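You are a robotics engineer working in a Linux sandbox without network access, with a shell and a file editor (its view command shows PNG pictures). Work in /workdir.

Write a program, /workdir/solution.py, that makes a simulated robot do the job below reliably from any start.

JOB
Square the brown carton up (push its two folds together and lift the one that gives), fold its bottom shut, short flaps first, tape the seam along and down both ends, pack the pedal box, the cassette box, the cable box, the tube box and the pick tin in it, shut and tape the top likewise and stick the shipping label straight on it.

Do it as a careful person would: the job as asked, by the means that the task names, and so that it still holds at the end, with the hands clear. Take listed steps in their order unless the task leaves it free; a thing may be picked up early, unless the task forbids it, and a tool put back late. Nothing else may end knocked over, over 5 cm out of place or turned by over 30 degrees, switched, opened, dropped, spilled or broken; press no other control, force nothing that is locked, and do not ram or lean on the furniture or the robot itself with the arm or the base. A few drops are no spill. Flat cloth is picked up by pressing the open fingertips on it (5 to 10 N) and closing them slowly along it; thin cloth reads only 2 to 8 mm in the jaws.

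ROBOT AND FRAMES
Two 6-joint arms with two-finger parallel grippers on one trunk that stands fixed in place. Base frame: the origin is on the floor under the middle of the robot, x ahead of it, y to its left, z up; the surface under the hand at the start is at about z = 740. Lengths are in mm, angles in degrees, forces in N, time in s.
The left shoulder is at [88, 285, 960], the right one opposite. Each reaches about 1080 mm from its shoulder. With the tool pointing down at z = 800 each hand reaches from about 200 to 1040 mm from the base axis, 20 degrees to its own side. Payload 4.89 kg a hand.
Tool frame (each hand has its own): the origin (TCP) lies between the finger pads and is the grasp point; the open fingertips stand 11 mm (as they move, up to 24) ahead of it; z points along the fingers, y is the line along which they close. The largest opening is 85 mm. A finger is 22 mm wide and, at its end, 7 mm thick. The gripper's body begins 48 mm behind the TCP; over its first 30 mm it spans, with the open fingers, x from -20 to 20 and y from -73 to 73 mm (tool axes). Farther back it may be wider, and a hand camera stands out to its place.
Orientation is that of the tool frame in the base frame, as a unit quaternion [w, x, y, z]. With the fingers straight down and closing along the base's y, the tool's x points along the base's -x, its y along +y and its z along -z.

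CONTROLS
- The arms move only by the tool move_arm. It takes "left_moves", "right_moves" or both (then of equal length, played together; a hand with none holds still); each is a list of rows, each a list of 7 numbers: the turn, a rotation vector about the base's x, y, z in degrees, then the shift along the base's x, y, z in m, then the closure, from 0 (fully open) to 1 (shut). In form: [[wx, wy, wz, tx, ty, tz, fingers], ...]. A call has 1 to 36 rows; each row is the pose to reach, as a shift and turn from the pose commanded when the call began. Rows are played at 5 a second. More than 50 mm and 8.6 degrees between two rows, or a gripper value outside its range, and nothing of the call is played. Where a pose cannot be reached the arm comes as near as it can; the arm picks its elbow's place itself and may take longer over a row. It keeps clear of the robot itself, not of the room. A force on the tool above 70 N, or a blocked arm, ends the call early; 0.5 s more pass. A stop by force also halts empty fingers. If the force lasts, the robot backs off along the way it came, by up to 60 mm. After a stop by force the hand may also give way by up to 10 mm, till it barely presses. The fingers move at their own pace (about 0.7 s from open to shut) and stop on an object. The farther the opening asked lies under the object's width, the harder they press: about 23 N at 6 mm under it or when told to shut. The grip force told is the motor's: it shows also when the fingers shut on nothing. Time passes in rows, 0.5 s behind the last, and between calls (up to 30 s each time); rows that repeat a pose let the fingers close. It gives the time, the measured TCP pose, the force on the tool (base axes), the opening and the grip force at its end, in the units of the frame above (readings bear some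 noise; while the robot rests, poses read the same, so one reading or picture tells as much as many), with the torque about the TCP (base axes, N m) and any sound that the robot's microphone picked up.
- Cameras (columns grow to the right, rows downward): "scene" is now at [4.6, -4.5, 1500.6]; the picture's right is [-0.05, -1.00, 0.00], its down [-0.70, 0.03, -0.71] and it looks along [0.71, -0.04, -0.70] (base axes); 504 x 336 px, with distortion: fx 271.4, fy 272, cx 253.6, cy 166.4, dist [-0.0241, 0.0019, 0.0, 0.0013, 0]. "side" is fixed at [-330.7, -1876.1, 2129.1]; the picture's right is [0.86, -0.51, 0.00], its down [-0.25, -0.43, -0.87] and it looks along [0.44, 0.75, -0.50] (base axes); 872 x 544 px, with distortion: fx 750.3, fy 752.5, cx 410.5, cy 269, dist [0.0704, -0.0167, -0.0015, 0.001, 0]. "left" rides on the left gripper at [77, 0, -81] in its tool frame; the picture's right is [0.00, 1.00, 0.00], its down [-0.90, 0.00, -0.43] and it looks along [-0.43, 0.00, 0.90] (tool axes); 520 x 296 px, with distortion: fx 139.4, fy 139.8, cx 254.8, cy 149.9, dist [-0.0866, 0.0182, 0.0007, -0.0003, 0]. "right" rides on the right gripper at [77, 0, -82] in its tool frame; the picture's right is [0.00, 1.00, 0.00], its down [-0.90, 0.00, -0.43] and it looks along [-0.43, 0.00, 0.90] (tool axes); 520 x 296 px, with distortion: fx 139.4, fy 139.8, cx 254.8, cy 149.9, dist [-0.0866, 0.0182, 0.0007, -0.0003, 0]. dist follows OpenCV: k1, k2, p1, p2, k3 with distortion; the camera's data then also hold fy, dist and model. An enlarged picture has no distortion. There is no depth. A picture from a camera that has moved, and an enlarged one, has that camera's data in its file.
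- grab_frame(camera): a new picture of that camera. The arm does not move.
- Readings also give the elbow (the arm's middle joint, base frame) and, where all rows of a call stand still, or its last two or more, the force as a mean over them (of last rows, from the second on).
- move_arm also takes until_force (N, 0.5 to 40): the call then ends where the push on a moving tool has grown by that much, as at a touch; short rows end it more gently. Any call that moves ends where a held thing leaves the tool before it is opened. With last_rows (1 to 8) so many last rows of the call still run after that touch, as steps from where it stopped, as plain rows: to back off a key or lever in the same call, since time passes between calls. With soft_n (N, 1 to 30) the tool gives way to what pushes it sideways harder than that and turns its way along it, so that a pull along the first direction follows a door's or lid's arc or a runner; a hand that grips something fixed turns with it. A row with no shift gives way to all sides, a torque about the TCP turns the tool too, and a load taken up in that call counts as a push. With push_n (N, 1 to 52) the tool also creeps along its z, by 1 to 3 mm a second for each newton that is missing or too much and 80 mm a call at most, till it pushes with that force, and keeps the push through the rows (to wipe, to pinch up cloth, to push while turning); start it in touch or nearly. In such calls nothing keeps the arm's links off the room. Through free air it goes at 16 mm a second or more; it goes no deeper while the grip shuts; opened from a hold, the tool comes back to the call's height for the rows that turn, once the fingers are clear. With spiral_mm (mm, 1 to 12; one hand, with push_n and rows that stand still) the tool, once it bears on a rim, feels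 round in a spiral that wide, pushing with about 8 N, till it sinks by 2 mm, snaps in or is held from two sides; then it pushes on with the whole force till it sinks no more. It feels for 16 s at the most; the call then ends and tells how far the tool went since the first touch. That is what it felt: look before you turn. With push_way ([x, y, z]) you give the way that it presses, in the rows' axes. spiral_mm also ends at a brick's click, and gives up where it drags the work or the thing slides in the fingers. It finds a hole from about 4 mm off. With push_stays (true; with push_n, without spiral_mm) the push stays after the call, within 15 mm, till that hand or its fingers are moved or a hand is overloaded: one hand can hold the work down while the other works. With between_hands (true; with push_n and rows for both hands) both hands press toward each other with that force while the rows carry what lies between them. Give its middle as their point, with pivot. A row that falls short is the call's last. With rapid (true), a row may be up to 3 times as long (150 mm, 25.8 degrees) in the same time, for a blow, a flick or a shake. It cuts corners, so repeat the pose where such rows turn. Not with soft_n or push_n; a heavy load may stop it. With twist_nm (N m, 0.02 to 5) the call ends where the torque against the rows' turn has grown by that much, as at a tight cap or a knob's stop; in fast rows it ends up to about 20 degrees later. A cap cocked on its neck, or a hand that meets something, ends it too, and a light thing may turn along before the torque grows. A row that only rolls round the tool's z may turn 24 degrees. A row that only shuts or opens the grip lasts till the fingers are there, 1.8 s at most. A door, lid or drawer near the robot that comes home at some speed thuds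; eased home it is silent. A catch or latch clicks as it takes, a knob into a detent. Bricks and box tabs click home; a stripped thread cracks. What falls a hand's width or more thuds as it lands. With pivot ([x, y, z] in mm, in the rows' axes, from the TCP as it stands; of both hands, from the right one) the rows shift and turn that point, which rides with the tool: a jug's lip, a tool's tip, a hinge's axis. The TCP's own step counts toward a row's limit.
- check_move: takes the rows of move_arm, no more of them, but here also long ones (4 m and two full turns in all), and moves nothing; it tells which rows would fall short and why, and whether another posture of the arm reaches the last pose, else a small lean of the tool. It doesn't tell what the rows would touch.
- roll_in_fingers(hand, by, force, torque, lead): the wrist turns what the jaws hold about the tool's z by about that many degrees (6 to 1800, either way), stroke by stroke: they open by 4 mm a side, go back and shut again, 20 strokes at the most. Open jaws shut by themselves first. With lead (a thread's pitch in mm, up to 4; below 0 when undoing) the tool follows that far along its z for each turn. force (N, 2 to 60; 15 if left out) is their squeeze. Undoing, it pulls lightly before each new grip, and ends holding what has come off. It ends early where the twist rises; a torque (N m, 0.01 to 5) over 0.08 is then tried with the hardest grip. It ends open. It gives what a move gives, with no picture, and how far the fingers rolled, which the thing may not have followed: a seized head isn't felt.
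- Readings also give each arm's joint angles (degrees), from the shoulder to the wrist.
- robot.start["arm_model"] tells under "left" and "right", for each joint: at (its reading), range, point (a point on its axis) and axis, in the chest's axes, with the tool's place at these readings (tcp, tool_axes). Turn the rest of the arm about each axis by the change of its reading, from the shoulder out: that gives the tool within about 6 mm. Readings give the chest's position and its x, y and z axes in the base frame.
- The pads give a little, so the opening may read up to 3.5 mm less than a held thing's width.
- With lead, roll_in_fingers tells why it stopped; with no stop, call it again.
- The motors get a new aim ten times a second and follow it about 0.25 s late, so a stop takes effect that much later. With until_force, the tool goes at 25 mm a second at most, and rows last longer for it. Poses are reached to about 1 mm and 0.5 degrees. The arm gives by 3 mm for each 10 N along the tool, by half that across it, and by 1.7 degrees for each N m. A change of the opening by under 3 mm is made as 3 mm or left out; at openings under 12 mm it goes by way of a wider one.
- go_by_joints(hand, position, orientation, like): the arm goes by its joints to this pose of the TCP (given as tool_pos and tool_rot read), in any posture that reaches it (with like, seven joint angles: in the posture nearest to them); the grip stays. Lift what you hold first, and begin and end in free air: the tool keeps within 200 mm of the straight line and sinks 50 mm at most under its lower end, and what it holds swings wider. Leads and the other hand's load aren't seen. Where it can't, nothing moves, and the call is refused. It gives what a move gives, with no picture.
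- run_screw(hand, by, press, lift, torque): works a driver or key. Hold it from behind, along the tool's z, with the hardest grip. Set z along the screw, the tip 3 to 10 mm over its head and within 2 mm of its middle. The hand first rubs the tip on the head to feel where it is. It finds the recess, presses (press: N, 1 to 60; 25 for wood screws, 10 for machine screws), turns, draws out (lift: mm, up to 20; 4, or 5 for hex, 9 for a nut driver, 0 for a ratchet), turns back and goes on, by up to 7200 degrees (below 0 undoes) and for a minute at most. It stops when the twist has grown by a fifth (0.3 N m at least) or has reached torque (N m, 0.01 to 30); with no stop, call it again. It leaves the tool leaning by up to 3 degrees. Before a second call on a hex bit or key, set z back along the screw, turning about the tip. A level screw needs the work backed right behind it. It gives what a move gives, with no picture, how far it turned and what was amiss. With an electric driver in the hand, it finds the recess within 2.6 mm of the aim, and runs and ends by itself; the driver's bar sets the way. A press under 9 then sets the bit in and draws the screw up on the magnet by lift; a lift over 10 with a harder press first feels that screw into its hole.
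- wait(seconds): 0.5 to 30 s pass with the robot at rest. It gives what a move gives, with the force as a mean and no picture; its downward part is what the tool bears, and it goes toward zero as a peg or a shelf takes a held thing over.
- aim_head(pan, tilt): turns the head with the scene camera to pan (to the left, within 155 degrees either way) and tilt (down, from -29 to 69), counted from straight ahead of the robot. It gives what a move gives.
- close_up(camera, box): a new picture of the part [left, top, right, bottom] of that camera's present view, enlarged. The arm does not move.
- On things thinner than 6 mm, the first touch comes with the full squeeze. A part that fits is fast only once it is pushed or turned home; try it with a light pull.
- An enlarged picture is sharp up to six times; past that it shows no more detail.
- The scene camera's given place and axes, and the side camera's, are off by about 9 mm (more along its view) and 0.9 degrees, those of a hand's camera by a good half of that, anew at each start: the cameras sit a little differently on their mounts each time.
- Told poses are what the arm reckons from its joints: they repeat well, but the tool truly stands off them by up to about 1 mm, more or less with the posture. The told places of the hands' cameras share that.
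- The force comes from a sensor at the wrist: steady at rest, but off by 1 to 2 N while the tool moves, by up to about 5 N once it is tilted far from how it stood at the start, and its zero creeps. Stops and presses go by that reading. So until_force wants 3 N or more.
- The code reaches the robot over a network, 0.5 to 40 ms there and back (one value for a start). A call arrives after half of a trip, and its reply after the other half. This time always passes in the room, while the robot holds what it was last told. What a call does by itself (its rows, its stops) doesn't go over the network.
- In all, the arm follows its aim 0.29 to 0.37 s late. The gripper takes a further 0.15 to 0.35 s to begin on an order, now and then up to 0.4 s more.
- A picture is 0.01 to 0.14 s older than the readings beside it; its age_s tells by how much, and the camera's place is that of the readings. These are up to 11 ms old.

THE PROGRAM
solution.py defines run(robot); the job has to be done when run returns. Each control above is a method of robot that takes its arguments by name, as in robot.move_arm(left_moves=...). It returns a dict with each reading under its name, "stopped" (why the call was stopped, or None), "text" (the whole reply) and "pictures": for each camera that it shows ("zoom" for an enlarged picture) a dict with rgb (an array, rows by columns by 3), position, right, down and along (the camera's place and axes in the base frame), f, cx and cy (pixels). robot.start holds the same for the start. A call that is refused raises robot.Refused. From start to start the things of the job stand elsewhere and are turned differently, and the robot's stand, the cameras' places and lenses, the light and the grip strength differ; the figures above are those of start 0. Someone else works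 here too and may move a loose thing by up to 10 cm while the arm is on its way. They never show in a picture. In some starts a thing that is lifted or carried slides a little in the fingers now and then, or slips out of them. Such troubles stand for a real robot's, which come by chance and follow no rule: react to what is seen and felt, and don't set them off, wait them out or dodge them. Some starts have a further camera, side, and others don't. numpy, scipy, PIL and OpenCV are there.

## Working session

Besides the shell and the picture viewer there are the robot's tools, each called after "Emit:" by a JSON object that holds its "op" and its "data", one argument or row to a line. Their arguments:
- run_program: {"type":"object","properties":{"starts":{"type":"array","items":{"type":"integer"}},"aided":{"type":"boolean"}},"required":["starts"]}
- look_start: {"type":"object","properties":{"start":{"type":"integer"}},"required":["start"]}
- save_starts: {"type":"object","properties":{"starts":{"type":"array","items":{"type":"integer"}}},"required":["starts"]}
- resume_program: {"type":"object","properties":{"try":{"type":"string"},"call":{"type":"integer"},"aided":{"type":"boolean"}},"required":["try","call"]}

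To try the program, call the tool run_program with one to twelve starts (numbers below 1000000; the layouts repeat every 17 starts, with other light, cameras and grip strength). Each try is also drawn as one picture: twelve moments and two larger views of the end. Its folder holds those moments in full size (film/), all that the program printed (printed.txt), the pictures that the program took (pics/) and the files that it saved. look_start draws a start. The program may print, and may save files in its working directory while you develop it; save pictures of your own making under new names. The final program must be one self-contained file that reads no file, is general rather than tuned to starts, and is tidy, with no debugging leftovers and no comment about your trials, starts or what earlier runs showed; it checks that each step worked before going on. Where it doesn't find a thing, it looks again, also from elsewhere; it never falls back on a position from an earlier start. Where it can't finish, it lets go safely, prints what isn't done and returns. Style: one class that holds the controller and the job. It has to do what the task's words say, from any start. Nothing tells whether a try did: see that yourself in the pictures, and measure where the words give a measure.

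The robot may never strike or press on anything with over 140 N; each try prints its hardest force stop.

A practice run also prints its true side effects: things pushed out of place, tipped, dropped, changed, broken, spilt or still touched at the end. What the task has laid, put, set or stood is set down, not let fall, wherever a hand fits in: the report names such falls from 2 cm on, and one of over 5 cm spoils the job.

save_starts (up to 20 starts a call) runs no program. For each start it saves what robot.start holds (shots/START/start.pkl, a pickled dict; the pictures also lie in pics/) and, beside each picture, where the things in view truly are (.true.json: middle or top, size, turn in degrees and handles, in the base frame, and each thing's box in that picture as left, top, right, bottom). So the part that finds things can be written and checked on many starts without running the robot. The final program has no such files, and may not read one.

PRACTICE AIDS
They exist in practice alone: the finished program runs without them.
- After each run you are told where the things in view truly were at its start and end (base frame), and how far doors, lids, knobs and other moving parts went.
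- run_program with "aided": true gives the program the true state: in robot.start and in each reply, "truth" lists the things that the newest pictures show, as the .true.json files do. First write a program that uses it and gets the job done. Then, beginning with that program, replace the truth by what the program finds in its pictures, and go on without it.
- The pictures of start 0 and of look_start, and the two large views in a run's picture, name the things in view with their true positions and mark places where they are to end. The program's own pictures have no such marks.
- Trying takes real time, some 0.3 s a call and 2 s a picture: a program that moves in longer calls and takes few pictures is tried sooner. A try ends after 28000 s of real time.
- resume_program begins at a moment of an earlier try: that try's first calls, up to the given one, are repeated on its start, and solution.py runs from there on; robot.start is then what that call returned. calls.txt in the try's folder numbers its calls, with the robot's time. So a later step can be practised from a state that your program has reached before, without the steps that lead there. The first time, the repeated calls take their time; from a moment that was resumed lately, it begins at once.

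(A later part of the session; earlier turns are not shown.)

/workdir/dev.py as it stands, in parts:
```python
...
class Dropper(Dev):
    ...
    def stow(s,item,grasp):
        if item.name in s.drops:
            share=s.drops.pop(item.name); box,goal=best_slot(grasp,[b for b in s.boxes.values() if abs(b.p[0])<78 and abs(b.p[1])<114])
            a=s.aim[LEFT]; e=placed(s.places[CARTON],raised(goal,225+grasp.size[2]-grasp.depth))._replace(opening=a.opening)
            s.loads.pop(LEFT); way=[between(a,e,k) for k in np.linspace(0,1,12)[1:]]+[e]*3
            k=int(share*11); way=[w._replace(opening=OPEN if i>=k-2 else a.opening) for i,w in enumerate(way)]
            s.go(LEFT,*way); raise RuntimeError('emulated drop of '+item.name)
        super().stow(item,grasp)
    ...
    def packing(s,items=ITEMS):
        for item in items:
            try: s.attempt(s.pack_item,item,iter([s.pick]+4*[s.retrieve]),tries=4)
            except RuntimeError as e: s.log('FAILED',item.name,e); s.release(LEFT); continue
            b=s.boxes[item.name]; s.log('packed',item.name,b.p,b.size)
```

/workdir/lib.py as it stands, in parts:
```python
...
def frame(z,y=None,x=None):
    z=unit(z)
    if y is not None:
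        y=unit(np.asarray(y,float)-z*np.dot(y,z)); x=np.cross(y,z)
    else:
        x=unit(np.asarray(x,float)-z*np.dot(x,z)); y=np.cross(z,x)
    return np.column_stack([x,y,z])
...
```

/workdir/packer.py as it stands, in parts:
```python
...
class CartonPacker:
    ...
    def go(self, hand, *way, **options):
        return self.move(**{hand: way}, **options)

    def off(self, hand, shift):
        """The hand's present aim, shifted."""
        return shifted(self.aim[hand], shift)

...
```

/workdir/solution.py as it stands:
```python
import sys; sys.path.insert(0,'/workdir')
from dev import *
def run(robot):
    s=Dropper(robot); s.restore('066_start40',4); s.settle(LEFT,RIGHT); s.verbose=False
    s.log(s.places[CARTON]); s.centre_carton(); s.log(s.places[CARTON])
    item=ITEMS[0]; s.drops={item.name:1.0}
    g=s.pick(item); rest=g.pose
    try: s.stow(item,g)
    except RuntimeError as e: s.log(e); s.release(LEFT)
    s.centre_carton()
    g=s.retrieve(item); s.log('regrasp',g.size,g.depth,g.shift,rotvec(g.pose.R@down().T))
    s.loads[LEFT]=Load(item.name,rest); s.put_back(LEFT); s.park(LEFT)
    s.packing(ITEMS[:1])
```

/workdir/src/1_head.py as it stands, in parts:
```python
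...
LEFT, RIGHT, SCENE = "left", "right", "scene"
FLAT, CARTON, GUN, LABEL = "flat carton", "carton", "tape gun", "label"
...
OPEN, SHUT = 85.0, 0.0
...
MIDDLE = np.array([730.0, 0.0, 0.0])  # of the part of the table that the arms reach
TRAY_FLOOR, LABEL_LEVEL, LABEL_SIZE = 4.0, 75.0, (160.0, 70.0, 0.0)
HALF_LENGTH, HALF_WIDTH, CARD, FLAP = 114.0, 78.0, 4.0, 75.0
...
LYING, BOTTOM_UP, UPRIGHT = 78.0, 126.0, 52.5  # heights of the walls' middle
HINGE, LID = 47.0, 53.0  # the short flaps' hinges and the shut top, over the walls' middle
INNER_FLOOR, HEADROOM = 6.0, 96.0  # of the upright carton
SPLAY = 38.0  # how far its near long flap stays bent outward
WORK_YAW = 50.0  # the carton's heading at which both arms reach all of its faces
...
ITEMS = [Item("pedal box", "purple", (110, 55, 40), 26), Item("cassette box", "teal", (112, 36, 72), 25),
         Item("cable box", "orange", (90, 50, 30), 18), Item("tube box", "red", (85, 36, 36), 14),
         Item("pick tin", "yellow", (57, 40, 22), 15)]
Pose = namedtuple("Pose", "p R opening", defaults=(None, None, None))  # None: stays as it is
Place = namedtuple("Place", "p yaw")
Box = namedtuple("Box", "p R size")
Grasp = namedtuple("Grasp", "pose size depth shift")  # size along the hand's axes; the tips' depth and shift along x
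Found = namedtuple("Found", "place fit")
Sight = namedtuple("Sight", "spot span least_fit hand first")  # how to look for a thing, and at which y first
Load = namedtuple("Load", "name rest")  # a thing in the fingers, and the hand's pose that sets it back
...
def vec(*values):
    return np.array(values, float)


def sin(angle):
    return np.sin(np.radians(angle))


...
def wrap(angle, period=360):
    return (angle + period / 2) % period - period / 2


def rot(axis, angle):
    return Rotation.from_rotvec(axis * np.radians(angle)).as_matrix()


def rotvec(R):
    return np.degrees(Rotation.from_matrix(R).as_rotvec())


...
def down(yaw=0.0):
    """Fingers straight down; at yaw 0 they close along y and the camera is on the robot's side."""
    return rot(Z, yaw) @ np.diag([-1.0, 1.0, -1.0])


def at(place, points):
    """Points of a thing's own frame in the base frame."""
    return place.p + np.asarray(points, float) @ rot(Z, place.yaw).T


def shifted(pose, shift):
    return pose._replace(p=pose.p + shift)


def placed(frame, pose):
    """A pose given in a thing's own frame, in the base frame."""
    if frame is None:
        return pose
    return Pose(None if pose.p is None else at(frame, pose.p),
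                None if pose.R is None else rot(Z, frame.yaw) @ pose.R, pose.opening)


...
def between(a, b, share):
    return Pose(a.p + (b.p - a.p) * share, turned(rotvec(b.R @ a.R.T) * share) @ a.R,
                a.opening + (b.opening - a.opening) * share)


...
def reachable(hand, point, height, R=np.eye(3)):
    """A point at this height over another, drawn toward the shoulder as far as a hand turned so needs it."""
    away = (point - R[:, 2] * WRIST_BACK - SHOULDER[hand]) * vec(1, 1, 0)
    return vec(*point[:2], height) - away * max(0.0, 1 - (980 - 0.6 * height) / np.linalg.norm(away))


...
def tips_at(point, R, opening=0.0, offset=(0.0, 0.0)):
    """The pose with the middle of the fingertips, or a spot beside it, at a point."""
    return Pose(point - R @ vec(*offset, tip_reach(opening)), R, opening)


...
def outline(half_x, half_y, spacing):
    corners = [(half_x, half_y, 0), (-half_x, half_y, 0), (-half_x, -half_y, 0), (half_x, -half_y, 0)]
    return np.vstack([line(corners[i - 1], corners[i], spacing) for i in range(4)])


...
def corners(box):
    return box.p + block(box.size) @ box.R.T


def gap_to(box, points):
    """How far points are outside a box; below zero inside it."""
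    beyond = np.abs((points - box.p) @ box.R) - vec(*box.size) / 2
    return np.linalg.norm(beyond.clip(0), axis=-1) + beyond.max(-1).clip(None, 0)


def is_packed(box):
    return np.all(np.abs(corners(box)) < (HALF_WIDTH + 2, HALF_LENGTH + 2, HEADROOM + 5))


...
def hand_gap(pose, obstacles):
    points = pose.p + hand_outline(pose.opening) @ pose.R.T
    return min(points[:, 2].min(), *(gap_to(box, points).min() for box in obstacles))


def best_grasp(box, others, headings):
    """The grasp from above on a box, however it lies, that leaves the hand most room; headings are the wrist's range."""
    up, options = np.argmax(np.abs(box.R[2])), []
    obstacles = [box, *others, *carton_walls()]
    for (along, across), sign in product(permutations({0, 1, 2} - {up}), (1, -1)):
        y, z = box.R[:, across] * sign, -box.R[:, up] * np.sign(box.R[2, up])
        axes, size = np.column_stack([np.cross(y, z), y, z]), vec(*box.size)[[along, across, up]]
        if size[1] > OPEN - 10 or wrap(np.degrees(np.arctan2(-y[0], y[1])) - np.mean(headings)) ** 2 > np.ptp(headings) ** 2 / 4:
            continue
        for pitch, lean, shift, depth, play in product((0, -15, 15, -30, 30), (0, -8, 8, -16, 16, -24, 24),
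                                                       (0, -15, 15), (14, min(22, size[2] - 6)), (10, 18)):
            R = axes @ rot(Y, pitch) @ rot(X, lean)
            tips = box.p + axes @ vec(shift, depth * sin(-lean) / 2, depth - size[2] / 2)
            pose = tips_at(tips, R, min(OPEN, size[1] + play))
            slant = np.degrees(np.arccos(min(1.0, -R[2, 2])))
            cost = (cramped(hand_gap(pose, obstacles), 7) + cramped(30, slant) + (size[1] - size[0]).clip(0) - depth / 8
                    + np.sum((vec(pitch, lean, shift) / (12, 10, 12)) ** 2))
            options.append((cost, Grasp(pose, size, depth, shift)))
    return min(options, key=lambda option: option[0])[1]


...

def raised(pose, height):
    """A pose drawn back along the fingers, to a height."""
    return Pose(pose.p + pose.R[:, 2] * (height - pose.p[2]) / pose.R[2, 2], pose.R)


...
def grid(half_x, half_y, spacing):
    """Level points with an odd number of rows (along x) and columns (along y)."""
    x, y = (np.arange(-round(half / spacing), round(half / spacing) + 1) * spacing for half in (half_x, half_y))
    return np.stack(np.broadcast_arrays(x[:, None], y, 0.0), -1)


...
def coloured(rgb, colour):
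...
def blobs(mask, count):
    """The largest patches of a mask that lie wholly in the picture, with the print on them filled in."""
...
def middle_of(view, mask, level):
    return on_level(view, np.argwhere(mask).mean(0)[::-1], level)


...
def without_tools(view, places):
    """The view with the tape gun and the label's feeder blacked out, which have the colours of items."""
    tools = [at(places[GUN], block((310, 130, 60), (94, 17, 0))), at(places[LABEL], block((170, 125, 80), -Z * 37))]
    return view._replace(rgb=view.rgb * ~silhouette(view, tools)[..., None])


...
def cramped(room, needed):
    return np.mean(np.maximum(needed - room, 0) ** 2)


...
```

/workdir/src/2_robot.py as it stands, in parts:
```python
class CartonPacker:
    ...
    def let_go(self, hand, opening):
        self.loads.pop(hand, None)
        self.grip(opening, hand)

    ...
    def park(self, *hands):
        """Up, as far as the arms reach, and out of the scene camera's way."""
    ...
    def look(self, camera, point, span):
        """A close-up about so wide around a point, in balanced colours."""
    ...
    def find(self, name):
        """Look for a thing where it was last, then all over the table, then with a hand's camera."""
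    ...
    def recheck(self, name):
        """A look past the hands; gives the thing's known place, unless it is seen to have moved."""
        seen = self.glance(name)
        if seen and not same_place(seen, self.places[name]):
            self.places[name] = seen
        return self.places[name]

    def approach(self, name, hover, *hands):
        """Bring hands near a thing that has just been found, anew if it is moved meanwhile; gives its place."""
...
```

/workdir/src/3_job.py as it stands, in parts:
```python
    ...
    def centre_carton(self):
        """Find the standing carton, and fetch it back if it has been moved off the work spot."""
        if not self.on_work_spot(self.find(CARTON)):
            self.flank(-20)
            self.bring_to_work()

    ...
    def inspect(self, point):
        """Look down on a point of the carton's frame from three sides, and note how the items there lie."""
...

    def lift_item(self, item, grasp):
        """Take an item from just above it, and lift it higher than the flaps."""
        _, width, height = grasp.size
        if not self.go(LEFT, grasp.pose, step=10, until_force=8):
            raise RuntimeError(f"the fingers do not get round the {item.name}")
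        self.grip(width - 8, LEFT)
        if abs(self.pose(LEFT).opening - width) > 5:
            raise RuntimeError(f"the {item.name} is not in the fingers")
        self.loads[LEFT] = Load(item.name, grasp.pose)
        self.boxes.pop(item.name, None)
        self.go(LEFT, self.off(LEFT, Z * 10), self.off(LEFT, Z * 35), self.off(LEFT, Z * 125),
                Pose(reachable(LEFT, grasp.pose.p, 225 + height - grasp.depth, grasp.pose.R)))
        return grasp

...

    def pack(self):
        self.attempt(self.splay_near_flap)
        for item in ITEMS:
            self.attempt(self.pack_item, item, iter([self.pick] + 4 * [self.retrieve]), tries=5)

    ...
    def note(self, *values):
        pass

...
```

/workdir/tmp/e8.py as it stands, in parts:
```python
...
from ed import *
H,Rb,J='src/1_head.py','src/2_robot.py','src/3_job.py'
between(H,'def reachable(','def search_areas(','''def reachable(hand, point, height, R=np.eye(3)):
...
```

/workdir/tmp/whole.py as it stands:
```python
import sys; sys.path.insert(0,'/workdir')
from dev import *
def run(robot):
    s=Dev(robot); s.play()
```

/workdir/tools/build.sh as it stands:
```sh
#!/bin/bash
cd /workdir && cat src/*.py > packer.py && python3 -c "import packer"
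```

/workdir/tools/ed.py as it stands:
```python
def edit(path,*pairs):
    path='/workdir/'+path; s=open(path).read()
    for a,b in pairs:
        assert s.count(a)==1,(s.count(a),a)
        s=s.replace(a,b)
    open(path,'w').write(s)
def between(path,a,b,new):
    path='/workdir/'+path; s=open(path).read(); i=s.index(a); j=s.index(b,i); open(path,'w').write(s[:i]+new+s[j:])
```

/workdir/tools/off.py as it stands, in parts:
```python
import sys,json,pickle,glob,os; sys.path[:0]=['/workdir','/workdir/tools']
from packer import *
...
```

```bash
cd /workdir
cat > tmp/e1.py <<'EOF'
import sys; sys.path.insert(0,'/workdir/tools')
from ed import *
edit('src/1_head.py',
('''Grasp = namedtuple("Grasp", "pose size depth shift")  # size along the hand's axes; the tips' depth and shift along x
''','''Grasp = namedtuple("Grasp", "size grip")  # an item's size as it lies, and the hand's pose over the middle of its base
'''))
between('src/1_head.py','def is_packed(box):','@cache','''def is_inside(point):
    return abs(point[0]) < HALF_WIDTH and abs(point[1]) < HALF_LENGTH


def is_packed(box):
    return np.all(np.abs(corners(box)) < (HALF_WIDTH + 2, HALF_LENGTH + 2, HEADROOM + 5))


def carton_walls(inside=True):
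    """The walls with their flaps, filled out on the side where the hand is not to be."""
    hinge, level, splayed = UPRIGHT + HINGE + CARD, np.eye(3), rot(Y, -SPLAY)
    wall, end, top, thick = HALF_WIDTH - CARD, HALF_LENGTH - CARD, hinge + FLAP, 60 if inside else CARD
    flap = Box(vec(-wall, 0, hinge) + splayed @ vec(-thick, 0, FLAP) / 2, splayed, (thick, 2 * end, FLAP))
    if not inside:
        return [flap, Box(Z * top / 2, level, (2 * HALF_WIDTH, 2 * HALF_LENGTH, top))]
    return [flap, Box(vec(-wall - thick / 2, 0, hinge / 2), level, (thick, 2 * end, hinge)),
            Box(vec(wall + thick / 2, 0, top / 2), level, (thick, 2 * end, top)),
            *(Box(vec(0, (end + thick / 2) * side, top / 2), level, (2 * wall, thick, top)) for side in (1, -1))]


''')
between('src/1_head.py','def best_grasp(','def raised(','''def grasp_on(size, depth, play, shift=0.0, pitch=0.0):
    """Fingers that reach some depth down an item's sides."""
    grip = tips_at(vec(-shift, 0, size[2] - depth), down() @ rot(Y, pitch), size[1])
    return Grasp(size, grip._replace(opening=min(OPEN, size[1] + play)))


def best_grasp(box, others, heading):
    """The grasp on a box, however it lies, that leaves the hand most room: that room, the grasp and the hand's pose.

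    The wrist turns by 117 degrees to either side of a heading.
    """
    up, options = np.argmax(np.abs(box.R[2])), []
    obstacles = [box, *others, *carton_walls(is_inside(box.p))]
    for (along, across), sign in product(permutations({0, 1, 2} - {up}), (1, -1)):
        y, z = box.R[:, across] * sign, -box.R[:, up] * np.sign(box.R[2, up])
        axes, size = np.column_stack([np.cross(y, z), y, z]), vec(*box.size)[[along, across, up]]
        if size[1] > OPEN - 10 or abs(wrap(np.degrees(np.arctan2(-y[0], y[1])) - heading)) > 117:
            continue
        for pitch, lean, shift, depth, play in product((0, -15, 15, -30, 30), range(-24, 25, 8), (0, -15, 15),
                                                       (14, min(22, size[2] - 6)), (10, 18)):
            grasp, R = grasp_on(size, depth, play, shift, pitch), axes @ rot(Y, pitch) @ rot(X, lean)
            pose = tips_at(box.p + axes @ vec(shift, depth * sin(-lean) / 2, depth - size[2] / 2), R, grasp.grip.opening)
            room, slant = hand_gap(pose, obstacles), np.degrees(np.arccos(min(1.0, -R[2, 2])))
            cost = (cramped(room, 5) + cramped(30, slant) + (size[1] - size[0]).clip(0) - depth / 8
                    + np.sum((vec(pitch, lean, shift) / (10, 10, 10)) ** 2))
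            options.append((cost, room, grasp, pose))
    return min(options, key=lambda option: option[0])[1:]


def best_slot(grasp, packed):
    """Where a held item stands lowest and firmly with room for the hand: that room, its box and the hand's pose.

    Near an end wall the hand leans away from it, and the item comes down on its inner edge.
    """
    (length, width, height), obstacles, options = grasp.size, packed + carton_walls(), []
    cells = grid(HALF_WIDTH, HALF_LENGTH, 3).reshape(-1, 3)
    columns = cells + Z * np.arange(0, 120, 2.0)[:, None, None]
    heights = np.max([np.full(len(cells), INNER_FLOOR),
                      *(np.max(columns[..., 2] * (gap_to(box, columns) < 1), 0) for box in packed)], 0)
    for x, y in product((-9, 6, 12), range(-90, 91, 3)):
        offsets = cells[:, :2] - (x, y)
        under = np.all(np.abs(offsets) < (length / 2 + 3, width / 2 + 3), 1)
        on = heights[under].max()
        bearing = offsets[under & (heights > on - 6)]
        footing = min(*bearing.max(0), *-bearing.min(0))
        for lean in np.sign(y) * vec(0, 8, 17):
            R, edge = rot(X, lean), Y * np.sign(lean) * width / 2
            pose = Pose(vec(x, y, on) - edge + R @ (grasp.grip.p + edge), R @ grasp.grip.R, min(OPEN, width + 8))
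            room = hand_gap(pose, obstacles)
            cost = (3 * cramped(room, 5) + cramped(footing, 14) + cramped(HEADROOM - 4, on + height)
                    + cramped(HALF_LENGTH - 12, abs(y) + width / 2) + on / 4 - abs(y + 1) / 8 + abs(x - 6) / 10
                    + abs(lean) / 16)
            options.append((cost, room, Box(vec(x, y, on + height / 2), np.eye(3), grasp.size), pose))
    return min(options, key=lambda option: option[0])[1:]


''')
between('src/3_job.py','    def lift_item(','    def pack(self):','''    def on_tray(self, item, grasp):
        """The hand's pose with an item at its place on the tray."""
        (x, y, _), yaw = self.places[item.name]
        return placed(Place(vec(x, y, TRAY_FLOOR), wrap(yaw, 180)), grasp.grip)

    def lift_item(self, item, grasp, pose):
        """Take an item from just above it, and lift it higher than the flaps."""
        if not self.go(LEFT, pose, step=10, until_force=8):
            raise RuntimeError(f"the fingers do not get round the {item.name}")
        self.grip(grasp.size[1] - 8, LEFT)
        if abs(self.pose(LEFT).opening - grasp.size[1]) > 5:
            raise RuntimeError(f"the {item.name} is not in the fingers")
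        self.loads[LEFT] = Load(item.name, self.on_tray(item, grasp))
        self.go(LEFT, self.off(LEFT, Z * 10), self.off(LEFT, Z * 35), self.off(LEFT, Z * 125),
                Pose(reachable(LEFT, pose.p, OVER_FLAPS + grasp.grip.p[2], pose.R)))
        return grasp

    def pick(self, item):
        """Take an item that stands on the tray."""
        grasp = grasp_on(item.size, item.depth, 16)

        def hover(place):
            pose = self.on_tray(item, grasp)
            self.go(LEFT, pose._replace(p=reachable(LEFT, place.p, 220)), shifted(pose, Z * (item.depth + 60)), Pose())

        self.find(item.name)
        self.approach(item.name, hover, LEFT)
        self.go(LEFT, self.off(LEFT, -Z * 45))
        return self.lift_item(item, grasp, self.on_tray(item, grasp))

    def locate(self, item):
        """Look for a fallen item, in the carton first; gives how it lies, in the carton's frame."""
        carton, last = self.places[CARTON], self.places[item.name].p
        view = without_tools(self.look(SCENE, MIDDLE, 1300), self.places)
        glimpses = [middle_of(view, patch, 30) for patch in blobs(coloured(view.rgb, item.colour), 3)]
        glimpses.sort(key=lambda point: np.linalg.norm(point - (carton.p + last) / 2))
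        self.boxes.pop(item.name, None)
        for point in (carton.p, *glimpses, last, *at(carton, outline(170, 200, 200)[::2])):
            self.inspect((point - carton.p) @ rot(Z, carton.yaw))
            if item.name in self.boxes:
                if not is_inside(self.boxes[item.name].p):
                    self.inspect(self.boxes[item.name].p)
                return self.boxes[item.name]
        raise RuntimeError(f"the {item.name} is nowhere to be seen")

    def retrieve(self, item):
        """Take an item from wherever it has fallen; None if it lies well in the carton, out of the fingers' reach."""
        carton, box = self.places[CARTON], self.locate(item)
        others = [other for other in self.boxes.values() if other is not box]
        room, grasp, pose = best_grasp(box, others, 2 - carton.yaw)
        self.note("grasp", pose.p, rotvec(pose.R @ down().T), pose.opening, grasp.size, grasp.grip.p, room)
        if room < -1 and is_packed(box):
            self.park(LEFT)
            return None
        del self.boxes[item.name]
        pose = placed(carton, pose)
        self.go(LEFT, pose._replace(p=reachable(LEFT, raised(pose, 230).p, 230, pose.R)),
                raised(pose, max(140, pose.p[2] + 45)))
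        return self.lift_item(item, grasp, pose)

    def stow(self, item, grasp):
        """Lower the held item into the carton until it stands on something, let go and see how it lies."""
        room, box, goal = best_slot(grasp, [box for box in self.boxes.values() if is_inside(box.p)])
        if room < -4:
            raise RuntimeError(f"there is no room for the hand with the {item.name}")
        entry = raised(goal, OVER_FLAPS + grasp.grip.p[2])
        self.go(LEFT, entry, frame=self.places[CARTON])
        carton = self.recheck(CARTON)
        self.go(LEFT, entry, raised(goal, max(120 + grasp.grip.p[2], goal.p[2] + 30)), frame=carton, step=30)
        if self.go(LEFT, raised(goal, goal.p[2] + 25), frame=carton, step=10, until_force=8):
            self.go(LEFT, Pose(goal.p - Z * 12), frame=carton, step=8, until_force=4)
        self.note(item.name, box.p, rotvec(goal.R @ down().T)[0], room, (self.pose(LEFT).p - placed(carton, goal).p) @ rot(Z, carton.yaw), self.pose(LEFT).opening)
        if self.pose(LEFT).p[2] > goal.p[2] + 28:
            self.go(LEFT, entry, frame=carton)
            raise RuntimeError(f"the {item.name} does not go down into the carton")
        self.let_go(LEFT, goal.opening)
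        self.boxes[item.name] = box
        self.go(LEFT, raised(goal, goal.p[2] + 40), frame=carton, step=10)
        self.go(LEFT, entry, frame=carton)
        self.inspect(np.zeros(3))
        self.park(LEFT)
        if not is_packed(self.boxes[item.name]):
            raise RuntimeError(f"the {item.name} does not lie well in the carton")

    def pack_item(self, item, ways_to_take):
        self.centre_carton()
        grasp = next(ways_to_take)(item)
        if grasp:
            self.stow(item, grasp)

''')
edit('src/1_head.py',('''INNER_FLOOR, HEADROOM = 6.0, 96.0  # of the upright carton
''','''INNER_FLOOR, HEADROOM, OVER_FLAPS = 6.0, 96.0, 205.0  # heights in and over the upright carton
'''))
edit('dev.py',("box,goal=best_slot(","_,box,goal=best_slot("),("225+grasp.size[2]-grasp.depth","OVER_FLAPS+grasp.grip.p[2]"))
EOF
python3 tmp/e1.py && tools/build.sh && cat > tmp/slots.py <<'EOF'
import sys,time; sys.path.insert(0,'tools')
from off import *
def plan(sizes,**k):
    packed=[]
    for s,it in zip(sizes,ITEMS):
        t=time.time(); room,box,pose=best_slot(grasp_on(s,min(it.depth,22 if s!=it.size else 99),16,**(k if s!=it.size or k.get('all') else {})),packed)
        print('  ',s,box.p,'top',box.p[2]+s[2]/2,'lean',rotvec(pose.R@down().T)[0].round(),'gap',round(room,1),round(time.time()-t,2)); packed.append(box)
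N=[i.size for i in ITEMS]
plan(N)
for k,s in ((1,(112,72,36)),(0,(110,40,55)),(2,(90,30,50))):
    print(k,s); plan(N[:k]+[s]+N[k+1:])
for sh,pi in product((-15,0,15),(-15,0,15)):
    room,box,pose=best_slot(grasp_on(N[0],22,16,sh,pi),[]); print(sh,pi,box.p,round(room,1))
t=time.time()
for b in (Box(vec(5,70,26),rot(Z,3),(110,55,40)),Box(vec(5,0,26),rot(Z,50),(110,55,40)),Box(vec(5,0,26),rot(Z,90),(110,55,40)),Box(vec(5,-60,24),rot(Z,10),(112,72,36)),Box(vec(5,300,24),rot(Z,10),(112,72,36)),Box(vec(5,150,24),rot(Z,10),(112,36,72))):
    room,g,pose=best_grasp(b,[],-48); print(pose.p,rotvec(pose.R@down().T),pose.opening,g.size,g.grip.p,round(room,1),round(time.time()-t,2))
EOF
python3 tmp/slots.py
```

```text
   (110, 55, 40) [ 6. 66. 26.] top 46.0 lean 17.0 gap 5.4 0.14
   (112, 36, 72) [  6. -84.  42.] top 78.0 lean -17.0 gap 5.9 0.18
   (90, 50, 30) [ 12. -30.  21.] top 36.0 lean -17.0 gap 6.9 0.2
   (85, 36, 36) [ 6. 75. 64.] top 82.0 lean 17.0 gap 7.5 0.24
   (57, 40, 22) [  6. -30.  47.] top 58.0 lean -8.0 gap 6.8 0.28
1 (112, 72, 36)
   (110, 55, 40) [ 6. 66. 26.] top 46.0 lean 17.0 gap 5.4 0.14
   (112, 72, 36) [ 12. -60.  24.] top 42.0 lean -17.0 gap 5.1 0.17
   (90, 50, 30) [  6. -69.  57.] top 72.0 lean -17.0 gap 5.0 0.2
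   (85, 36, 36) [ 6. 75. 64.] top 82.0 lean 17.0 gap 7.5 0.24
   (57, 40, 22) [  6. -69.  83.] top 94.0 lean -17.0 gap 7.6 0.29
0 (110, 40, 55)
   (110, 40, 55) [ 6.  78.  33.5] top 61.0 lean 17.0 gap 6.2 0.13
   (112, 36, 72) [  6. -84.  42.] top 78.0 lean -17.0 gap 5.9 0.17
   (90, 50, 30) [ 12. -30.  21.] top 36.0 lean -17.0 gap 6.9 0.21
   (85, 36, 36) [  6. -36.  54.] top 72.0 lean -8.0 gap 4.8 0.24
   (57, 40, 22) [ 6. 72. 71.] top 82.0 lean 17.0 gap 4.6 0.27
2 (90, 30, 50)
   (110, 55, 40) [ 6. 66. 26.] top 46.0 lean 17.0 gap 5.4 0.13
   (112, 36, 72) [  6. -84.  42.] top 78.0 lean -17.0 gap 5.9 0.17
   (90, 30, 50) [  6. -45.  31.] top 56.0 lean -17.0 gap 6.7 0.21
   (85, 36, 36) [ 6. 75. 64.] top 82.0 lean 17.0 gap 7.5 0.24
   (57, 40, 22) [  6. -42.  67.] top 78.0 lean -17.0 gap 1.7 0.27
-15 -15 [12. 51. 26.] -8.8
-15 0 [-9. 69. 26.] 4.7
-15 15 [-9. 75. 26.] -19.7
0 -15 [12. 63. 26.] -20.6
0 0 [ 6. 69. 26.] 4.7
0 15 [-9. 75. 26.] -4.7
15 -15 [12. 75. 26.] -26.8
15 0 [12. 57. 26.] 2.5
15 15 [-9. 66. 26.] 6.4
[ 5.2 65.6 48.3] [24.   0.6  3. ] 65.0 [110.  55.  40.] [ 0.   0.  46.2] -0.3 0.1
[ 5.   0.  41.9] [ 0.  0. 50.] 65.0 [110.  55.  40.] [ 0.   0.  38.2] 5.0 0.29
[ 3.5  0.  49.7] [  6.3  -6.3 -89.8] 65.0 [110.  55.  40.] [ 0.   0.  46.2] 3.8 0.38
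[ 19.5 -55.7  38.2] [-23.9  -2.1   9.9] 85.0 [112.  72.  36.] [15.   0.  37.9] 0.4 0.48
[  5.  300.   32.4] [ 0.  0. 10.] 82.0 [112.  72.  36.] [ 0.   0.  29.9] 5.0 0.54
[ 23.6 158.8  64. ] [-25.1  12.7  12.9] 54.0 [112.  36.  72.] [21.   0.  80.4] 4.2 0.6
```

```bash
cd /workdir && cp tmp/whole.py solution.py
```

```text
(no output)
```

Emit:
{"op": "run_program", "data": {
  "starts": [43,45,46,47,49,50],
  "aided": true
}}

```text
start 43: the program ran to its end; ended at 825 s after 495 calls; force stops 0; side effects: none; picture: runs/072_start43/film.png
truly, at the start (base frame, mm): brown carton middle [781.0, 174.0, 742.0], turned -97.0 degrees; pedal box middle [681.0, 445.0, 764.0], turned 91.0 degrees; brown carton inside top [737.0, 179.0, 818.0], turned -97.0 degrees; cassette box middle [771.0, 442.0, 780.0], turned 86.0 degrees; cable box middle [865.0, 428.0, 759.0], turned 92.0 degrees; tube box middle [715.0, 556.0, 762.0], turned 176.0 degrees; pick tin middle [855.0, 543.0, 755.0], turned -178.0 degrees; shipping label middle [838.0, -374.0, 815.0], turned -67.0 degrees; brown carton back bottom flap middle [674.0, 36.0, 751.0], turned to 0.0 degrees (shut 90.0, open 0.0); brown carton back wall middle [762.0, 25.0, 751.0], turned to 178.0 degrees (shut 90.0, open 0.0); red tape gun middle [786.0, -184.0, 769.0], turned -6.0 degrees; white order tray middle [777.0, 481.0, 746.0], turned 88.0 degrees; brown carton back top flap middle [851.0, 14.0, 751.0], turned to 0.0 degrees (shut 90.0, open 0.0); brown carton front bottom flap middle [693.0, 185.0, 742.0], turned to 0.0 degrees (shut 90.0, open 0.0); brown carton left bottom flap middle [701.0, 219.0, 748.0], turned to 0.0 degrees (shut 90.0, open 0.0); brown carton left wall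 middle [785.0, 208.0, 748.0], turned to 2.0 degrees (shut 90.0, open 0.0)
truly, at the end (base frame, mm): brown carton middle [766.0, 71.0, 792.0], turned -41.0 degrees; pedal box middle [680.0, 56.0, 767.0], turned -131.0 degrees; brown carton inside top [715.0, 14.0, 748.0], turned -41.0 degrees; cassette box middle [784.0, -36.0, 783.0], turned 49.0 degrees; cable box middle [745.0, 6.0, 761.0], turned -131.0 degrees; tube box middle [674.0, 58.0, 805.0], turned -131.0 degrees; pick tin middle [741.0, 3.0, 787.0], turned -130.0 degrees; shipping label middle [687.0, -10.0, 845.0], turned 49.0 degrees; white order tray middle [777.0, 481.0, 746.0], turned 88.0 degrees; label feeder middle [836.0, -375.0, 777.0], turned -67.0 degrees
truly, parts that move: brown carton back bottom flap turns from 90 (shut) to 0 (open) degrees: 0 at the start, 0 to 90.3 on the way, 90 at the end; brown carton back wall turns from 90 (shut) to 0 (open) degrees: 178 at the start, 88.1 to 178 on the way, 91.1 at the end; brown carton back top flap turns from 90 (shut) to 0 (open) degrees: 0 at the start, -38.5 to 90.3 on the way, 90.2 at the end; brown carton front bottom flap turns from 90 (shut) to 0 (open) degrees: 0 at the start, 0 to 90.3 on the way, 90 at the end; brown carton left bottom flap turns from 90 (shut) to 0 (open) degrees: 0 at the start, 0 to 98.5 on the way, 89.7 at the end; brown carton left wall turns from 90 (shut) to 0 (open) degrees: 2 at the start, 2 to 91.9 on the way, 88.9 at the end; brown carton left top flap turns from 90 (shut) to 0 (open) degrees: 0 at the start, 0 to 98.6 on the way, 89.9 at the end; brown carton front top flap turns from 90 (shut) to 0 (open) degrees: 0 at the start, -0.1 to 90.3 on the way, 90.2 at the end
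[495] t=825 ALL DONE

start 45: the program ran to its end; ended at 921 s after 564 calls; force stops 0; side effects: none; picture: runs/072_start45/film.png
truly, at the start (base frame, mm): pedal box middle [713.0, 258.0, 764.0], turned 94.0 degrees; brown carton inside top [720.0, -25.0, 818.0], turned -62.0 degrees; cassette box middle [803.0, 259.0, 780.0], turned 89.0 degrees; cable box middle [898.0, 250.0, 759.0], turned 95.0 degrees; tube box middle [742.0, 370.0, 762.0], turned 179.0 degrees; pick tin middle [882.0, 364.0, 755.0], turned -175.0 degrees; shipping label middle [916.0, -549.0, 815.0], turned -75.0 degrees; brown carton back bottom flap middle [751.0, -179.0, 751.0], turned to 0.0 degrees (shut 90.0, open 0.0); white order tray middle [808.0, 299.0, 746.0], turned 91.0 degrees; brown carton front bottom flap middle [681.0, -46.0, 742.0], turned to 0.0 degrees (shut 90.0, open 0.0); brown carton left bottom flap middle [668.0, -13.0, 748.0], turned to 0.0 degrees (shut 90.0, open 0.0); brown carton back wall middle [830.0, -137.0, 751.0], turned to 178.0 degrees (shut 90.0, open 0.0); red tape gun middle [791.0, -371.0, 769.0], turned 3.0 degrees; brown carton left wall middle [743.0, 27.0, 748.0], turned to 2.0 degrees (shut 90.0, open 0.0)
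truly, at the end (base frame, mm): brown carton middle [766.0, 33.0, 792.0], turned -40.0 degrees; pedal box middle [678.0, 20.0, 767.0], turned -129.0 degrees; brown carton inside top [716.0, -25.0, 748.0], turned -40.0 degrees; cassette box middle [785.0, -73.0, 783.0], turned 50.0 degrees; cable box middle [741.0, -29.0, 761.0], turned -130.0 degrees; tube box middle [668.0, 26.0, 805.0], turned -129.0 degrees; pick tin middle [741.0, -33.0, 787.0], turned -129.0 degrees; shipping label middle [688.0, -49.0, 845.0], turned 51.0 degrees; red tape gun middle [792.0, -366.0, 769.0], turned 3.0 degrees; label feeder middle [913.0, -549.0, 777.0], turned -75.0 degrees
truly, parts that move: brown carton back bottom flap turns from 90 (shut) to 0 (open) degrees: 0 at the start, 0 to 90.3 on the way, 90 at the end; brown carton front bottom flap turns from 90 (shut) to 0 (open) degrees: 0 at the start, -0.4 to 90.3 on the way, 90 at the end; brown carton left bottom flap turns from 90 (shut) to 0 (open) degrees: 0 at the start, 0 to 98.4 on the way, 89.7 at the end; brown carton back wall turns from 90 (shut) to 0 (open) degrees: 178 at the start, 88.1 to 178 on the way, 91.2 at the end; brown carton left wall turns from 90 (shut) to 0 (open) degrees: 2 at the start, 2 to 91.9 on the way, 88.8 at the end; brown carton left top flap turns from 90 (shut) to 0 (open) degrees: 0 at the start, 0 to 98.1 on the way, 89.9 at the end; brown carton front top flap turns from 90 (shut) to 0 (open) degrees: 0 at the start, 0 to 90.3 on the way, 90.2 at the end; brown carton right bottom flap turns from 90 (shut) to 0 (open) degrees: -0 at the start, -0 to 98.7 on the way, 89.7 at the end
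[64] t=43 MISS flat carton (791,-69,29.9) 0.35
[78] t=64 MISS flat carton (722,51,6.0) 0.17
Trying again: the tube box is not in the fingers.
[564] t=921 ALL DONE

start 46: the program ran to its end; ended at 926 s after 550 calls; force stops 0; side effects: none; picture: runs/072_start46/film.png
truly, at the start (base frame, mm): pedal box middle [871.0, 372.0, 764.0], turned -87.0 degrees; brown carton inside top [720.0, 40.0, 818.0], turned -68.0 degrees; cassette box middle [781.0, 372.0, 780.0], turned -92.0 degrees; cable box middle [686.0, 381.0, 759.0], turned -86.0 degrees; tube box middle [842.0, 260.0, 762.0], turned -2.0 degrees; pick tin middle [702.0, 266.0, 755.0], turned 4.0 degrees; shipping label middle [812.0, -489.0, 815.0], turned -110.0 degrees; white order tray middle [776.0, 332.0, 746.0], turned -90.0 degrees; brown carton left wall middle [749.0, 89.0, 748.0], turned to 2.0 degrees (shut 90.0, open 0.0); brown carton left bottom flap middle [670.0, 58.0, 748.0], turned to 0.0 degrees (shut 90.0, open 0.0); brown carton left top flap middle [828.0, 120.0, 748.0], turned to 0.0 degrees (shut 90.0, open 0.0); brown carton back bottom flap middle [734.0, -116.0, 751.0], turned to 0.0 degrees (shut 90.0, open 0.0); brown carton right bottom flap middle [750.0, -147.0, 744.0], turned to -0.0 degrees (shut 90.0, open 0.0); brown carton front bottom flap middle [679.0, 24.0, 742.0], turned to 0.0 degrees (shut 90.0, open 0.0); red tape gun middle [767.0, -276.0, 769.0], turned 6.0 degrees; brown carton back wall middle [817.0, -83.0, 751.0], turned to 178.0 degrees (shut 90.0, open 0.0)
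truly, at the end (base frame, mm): brown carton middle [765.0, 45.0, 792.0], turned -39.0 degrees; pedal box middle [673.0, 23.0, 767.0], turned 53.0 degrees; brown carton inside top [717.0, -15.0, 748.0], turned -39.0 degrees; cassette box middle [783.0, -64.0, 783.0], turned -128.0 degrees; cable box middle [736.0, -30.0, 761.0], turned 53.0 degrees; tube box middle [665.0, 31.0, 805.0], turned 52.0 degrees; pick tin middle [741.0, -21.0, 787.0], turned 53.0 degrees; shipping label middle [688.0, -40.0, 845.0], turned 52.0 degrees; label feeder middle [812.0, -488.0, 777.0], turned -110.0 degrees; white order tray middle [776.0, 332.0, 746.0], turned -90.0 degrees
truly, parts that move: brown carton left wall turns from 90 (shut) to 0 (open) degrees: 2 at the start, 2 to 92 on the way, 88.4 at the end; brown carton left bottom flap turns from 90 (shut) to 0 (open) degrees: 0 at the start, 0 to 99.1 on the way, 89.7 at the end; brown carton left top flap turns from 90 (shut) to 0 (open) degrees: 0 at the start, 0 to 97.4 on the way, 89.9 at the end; brown carton back bottom flap turns from 90 (shut) to 0 (open) degrees: 0 at the start, 0 to 90.3 on the way, 90 at the end; brown carton right bottom flap turns from 90 (shut) to 0 (open) degrees: -0 at the start, -0 to 97.4 on the way, 89.7 at the end; brown carton front bottom flap turns from 90 (shut) to 0 (open) degrees: 0 at the start, 0 to 90.3 on the way, 90 at the end; brown carton back wall turns from 90 (shut) to 0 (open) degrees: 178 at the start, 88 to 178 on the way, 91.6 at the end; brown carton front top flap turns from 90 (shut) to 0 (open) degrees: 0 at the start, -0.1 to 90.3 on the way, 90.2 at the end
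[433] STOP stopped in row 5 (right hand): the held thing left the tool; the commanded pose is now the measured one
[433] t=701 SLIP (tape gun) ([ 723.6 -258.8   99.8]) since 2.7
Trying again: the tape gun slipped out of the fingers.
[550] t=926 ALL DONE

start 47: the program ran to its end; ended at 858 s after 515 calls; force stops 0; side effects: none; picture: runs/072_start47/film.png
truly, at the start (base frame, mm): pedal box middle [737.0, 405.0, 764.0], turned 8.0 degrees; brown carton inside top [745.0, -40.0, 818.0], turned -90.0 degrees; cassette box middle [745.0, 315.0, 780.0], turned 3.0 degrees; cable box middle [743.0, 220.0, 759.0], turned 9.0 degrees; tube box middle [851.0, 385.0, 762.0], turned 93.0 degrees; pick tin middle [856.0, 245.0, 755.0], turned 99.0 degrees; shipping label middle [857.0, -545.0, 815.0], turned -90.0 degrees; brown carton back bottom flap middle [701.0, -190.0, 751.0], turned to 0.0 degrees (shut 90.0, open 0.0); brown carton back wall middle [790.0, -190.0, 751.0], turned to 178.0 degrees (shut 90.0, open 0.0); brown carton right wall middle [790.0, -225.0, 744.0], turned to 2.0 degrees (shut 90.0, open 0.0); brown carton front bottom flap middle [701.0, -40.0, 742.0], turned to 0.0 degrees (shut 90.0, open 0.0); white order tray middle [785.0, 314.0, 746.0], turned 5.0 degrees; brown carton left bottom flap middle [705.0, -5.0, 748.0], turned to 0.0 degrees (shut 90.0, open 0.0); red tape gun middle [809.0, -395.0, 769.0], turned 0.0 degrees; brown carton right top flap middle [875.0, -225.0, 744.0], turned to -0.0 degrees (shut 90.0, open 0.0); brown carton back top flap middle [879.0, -190.0, 751.0], turned to 0.0 degrees (shut 90.0, open 0.0)
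truly, at the end (base frame, mm): brown carton middle [761.0, 48.0, 792.0], turned -39.0 degrees; pedal box middle [669.0, 25.0, 767.0], turned 52.0 degrees; brown carton inside top [713.0, -12.0, 748.0], turned -39.0 degrees; cassette box middle [779.0, -60.0, 783.0], turned 52.0 degrees; cable box middle [738.0, -20.0, 761.0], turned 52.0 degrees; tube box middle [671.0, 28.0, 805.0], turned -128.0 degrees; pick tin middle [734.0, -21.0, 787.0], turned -128.0 degrees; shipping label middle [687.0, -39.0, 845.0], turned 52.0 degrees; label feeder middle [853.0, -544.0, 777.0], turned -90.0 degrees; red tape gun middle [809.0, -394.0, 769.0], turned 0.0 degrees; white order tray middle [785.0, 314.0, 746.0], turned 5.0 degrees
truly, parts that move: brown carton back bottom flap turns from 90 (shut) to 0 (open) degrees: 0 at the start, 0 to 90.3 on the way, 90 at the end; brown carton back wall turns from 90 (shut) to 0 (open) degrees: 178 at the start, 88.2 to 178 on the way, 91.2 at the end; brown carton right wall turns from 90 (shut) to 0 (open) degrees: 2 at the start, 2 to 91.8 on the way, 88.8 at the end; brown carton front bottom flap turns from 90 (shut) to 0 (open) degrees: 0 at the start, 0 to 90.3 on the way, 90 at the end; brown carton left bottom flap turns from 90 (shut) to 0 (open) degrees: 0 at the start, 0 to 99.2 on the way, 89.7 at the end; brown carton right top flap turns from 90 (shut) to 0 (open) degrees: -0 at the start, -0 to 97.7 on the way, 89.8 at the end; brown carton back top flap turns from 90 (shut) to 0 (open) degrees: 0 at the start, -38.1 to 90.3 on the way, 90.1 at the end; brown carton left wall turns from 90 (shut) to 0 (open) degrees: 2 at the start, 2 to 91.8 on the way, 88.8 at the end
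[515] t=858 ALL DONE

start 49: the program ran to its end; ended at 844 s after 533 calls; force stops 0; side effects: none; picture: runs/072_start49/film.png
truly, at the start (base frame, mm): pedal box middle [911.0, 396.0, 764.0], turned -84.0 degrees; brown carton inside top [732.0, 54.0, 818.0], turned -78.0 degrees; cassette box middle [822.0, 391.0, 780.0], turned -89.0 degrees; cable box middle [726.0, 395.0, 759.0], turned -83.0 degrees; tube box middle [888.0, 283.0, 762.0], turned 1.0 degrees; pick tin middle [748.0, 281.0, 755.0], turned 7.0 degrees; shipping label middle [790.0, -488.0, 815.0], turned -85.0 degrees; brown carton back bottom flap middle [720.0, -102.0, 751.0], turned to 0.0 degrees (shut 90.0, open 0.0); red tape gun middle [787.0, -268.0, 769.0], turned -6.0 degrees; brown carton back wall middle [806.0, -83.0, 751.0], turned to 178.0 degrees (shut 90.0, open 0.0); brown carton front bottom flap middle [689.0, 45.0, 742.0], turned to 0.0 degrees (shut 90.0, open 0.0); brown carton left bottom flap middle [685.0, 80.0, 748.0], turned to 0.0 degrees (shut 90.0, open 0.0); brown carton back top flap middle [893.0, -65.0, 751.0], turned to 0.0 degrees (shut 90.0, open 0.0); brown carton left wall middle [768.0, 98.0, 748.0], turned to 2.0 degrees (shut 90.0, open 0.0); white order tray middle [819.0, 351.0, 746.0], turned -87.0 degrees; label feeder middle [793.0, -488.0, 777.0], turned -85.0 degrees
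truly, at the end (base frame, mm): brown carton middle [765.0, 49.0, 792.0], turned -39.0 degrees; pedal box middle [673.0, 27.0, 767.0], turned 52.0 degrees; brown carton inside top [717.0, -10.0, 748.0], turned -39.0 degrees; cassette box middle [784.0, -59.0, 783.0], turned 52.0 degrees; cable box middle [673.0, 30.0, 802.0], turned -128.0 degrees; tube box middle [743.0, -25.0, 764.0], turned 53.0 degrees; pick tin middle [741.0, -20.0, 793.0], turned 53.0 degrees; shipping label middle [691.0, -34.0, 845.0], turned 52.0 degrees; label feeder middle [776.0, -489.0, 777.0], turned -84.0 degrees; white order tray middle [819.0, 351.0, 746.0], turned -87.0 degrees
truly, parts that move: brown carton back bottom flap turns from 90 (shut) to 0 (open) degrees: 0 at the start, 0 to 90.3 on the way, 90 at the end; brown carton back wall turns from 90 (shut) to 0 (open) degrees: 178 at the start, 87.8 to 178 on the way, 91.6 at the end; brown carton front bottom flap turns from 90 (shut) to 0 (open) degrees: 0 at the start, 0 to 90.3 on the way, 90 at the end; brown carton left bottom flap turns from 90 (shut) to 0 (open) degrees: 0 at the start, 0 to 98.6 on the way, 89.7 at the end; brown carton back top flap turns from 90 (shut) to 0 (open) degrees: 0 at the start, -38 to 90.3 on the way, 90.2 at the end; brown carton left wall turns from 90 (shut) to 0 (open) degrees: 2 at the start, 2 to 92.2 on the way, 88.4 at the end; brown carton left top flap turns from 90 (shut) to 0 (open) degrees: 0 at the start, 0 to 98.6 on the way, 89.9 at the end; brown carton front top flap turns from 90 (shut) to 0 (open) degrees: 0 at the start, 0 to 90.3 on the way, 90.2 at the end
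[297] STOP stopped in row 6 (left hand): the held thing left the tool; the commanded pose is now the measured one
[297] t=464 heard: thud
[297] t=464 SLIP (cable box) ([726.9 392.7 238.4]) since 1.80
Trying again: the cable box slipped out of the fingers.
[533] t=844 ALL DONE

start 50: the program ran to its end; ended at 773 s after 482 calls; force stops 0; side effects: none; picture: runs/072_start50/film.png
truly, at the start (base frame, mm): pedal box middle [912.0, 374.0, 764.0], turned -106.0 degrees; brown carton inside top [723.0, 18.0, 818.0], turned -54.0 degrees; cassette box middle [827.0, 403.0, 780.0], turned -111.0 degrees; cable box middle [740.0, 444.0, 759.0], turned -105.0 degrees; tube box middle [847.0, 278.0, 762.0], turned -21.0 degrees; pick tin middle [717.0, 330.0, 755.0], turned -15.0 degrees; shipping label middle [881.0, -488.0, 815.0], turned -85.0 degrees; brown carton left bottom flap middle [669.0, 22.0, 748.0], turned to 0.0 degrees (shut 90.0, open 0.0); brown carton front bottom flap middle [687.0, -8.0, 742.0], turned to 0.0 degrees (shut 90.0, open 0.0); brown carton back bottom flap middle [776.0, -129.0, 751.0], turned to 0.0 degrees (shut 90.0, open 0.0); brown carton left wall middle [738.0, 73.0, 748.0], turned to 2.0 degrees (shut 90.0, open 0.0); white order tray middle [809.0, 367.0, 746.0], turned -109.0 degrees; brown carton back wall middle [848.0, -76.0, 751.0], turned to 178.0 degrees (shut 90.0, open 0.0); brown carton left top flap middle [806.0, 123.0, 748.0], turned to 0.0 degrees (shut 90.0, open 0.0); brown carton right wall middle [869.0, -104.0, 744.0], turned to 2.0 degrees (shut 90.0, open 0.0)
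truly, at the end (base frame, mm): brown carton middle [770.0, 42.0, 792.0], turned -42.0 degrees; pedal box middle [677.0, 28.0, 767.0], turned -132.0 degrees; brown carton inside top [718.0, -15.0, 748.0], turned -42.0 degrees; cassette box middle [783.0, -69.0, 783.0], turned -132.0 degrees; cable box middle [740.0, -29.0, 761.0], turned -132.0 degrees; tube box middle [673.0, 33.0, 805.0], turned 48.0 degrees; pick tin middle [742.0, -28.0, 787.0], turned 49.0 degrees; shipping label middle [694.0, -41.0, 845.0], turned 48.0 degrees; label feeder middle [868.0, -489.0, 777.0], turned -85.0 degrees; white order tray middle [809.0, 367.0, 746.0], turned -109.0 degrees
truly, parts that move: brown carton left bottom flap turns from 90 (shut) to 0 (open) degrees: 0 at the start, 0 to 99.6 on the way, 89.7 at the end; brown carton front bottom flap turns from 90 (shut) to 0 (open) degrees: 0 at the start, 0 to 90.3 on the way, 90 at the end; brown carton back bottom flap turns from 90 (shut) to 0 (open) degrees: 0 at the start, 0 to 90.3 on the way, 90 at the end; brown carton left wall turns from 90 (shut) to 0 (open) degrees: 2 at the start, 2 to 92.4 on the way, 87.6 at the end; brown carton back wall turns from 90 (shut) to 0 (open) degrees: 178 at the start, 87.6 to 178 on the way, 92.4 at the end; brown carton left top flap turns from 90 (shut) to 0 (open) degrees: 0 at the start, 0 to 98 on the way, 89.9 at the end; brown carton right wall turns from 90 (shut) to 0 (open) degrees: 2 at the start, 2 to 92.4 on the way, 87.6 at the end; brown carton front top flap turns from 90 (shut) to 0 (open) degrees: 0 at the start, 0 to 90.3 on the way, 90.2 at the end
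[482] t=772 ALL DONE
```

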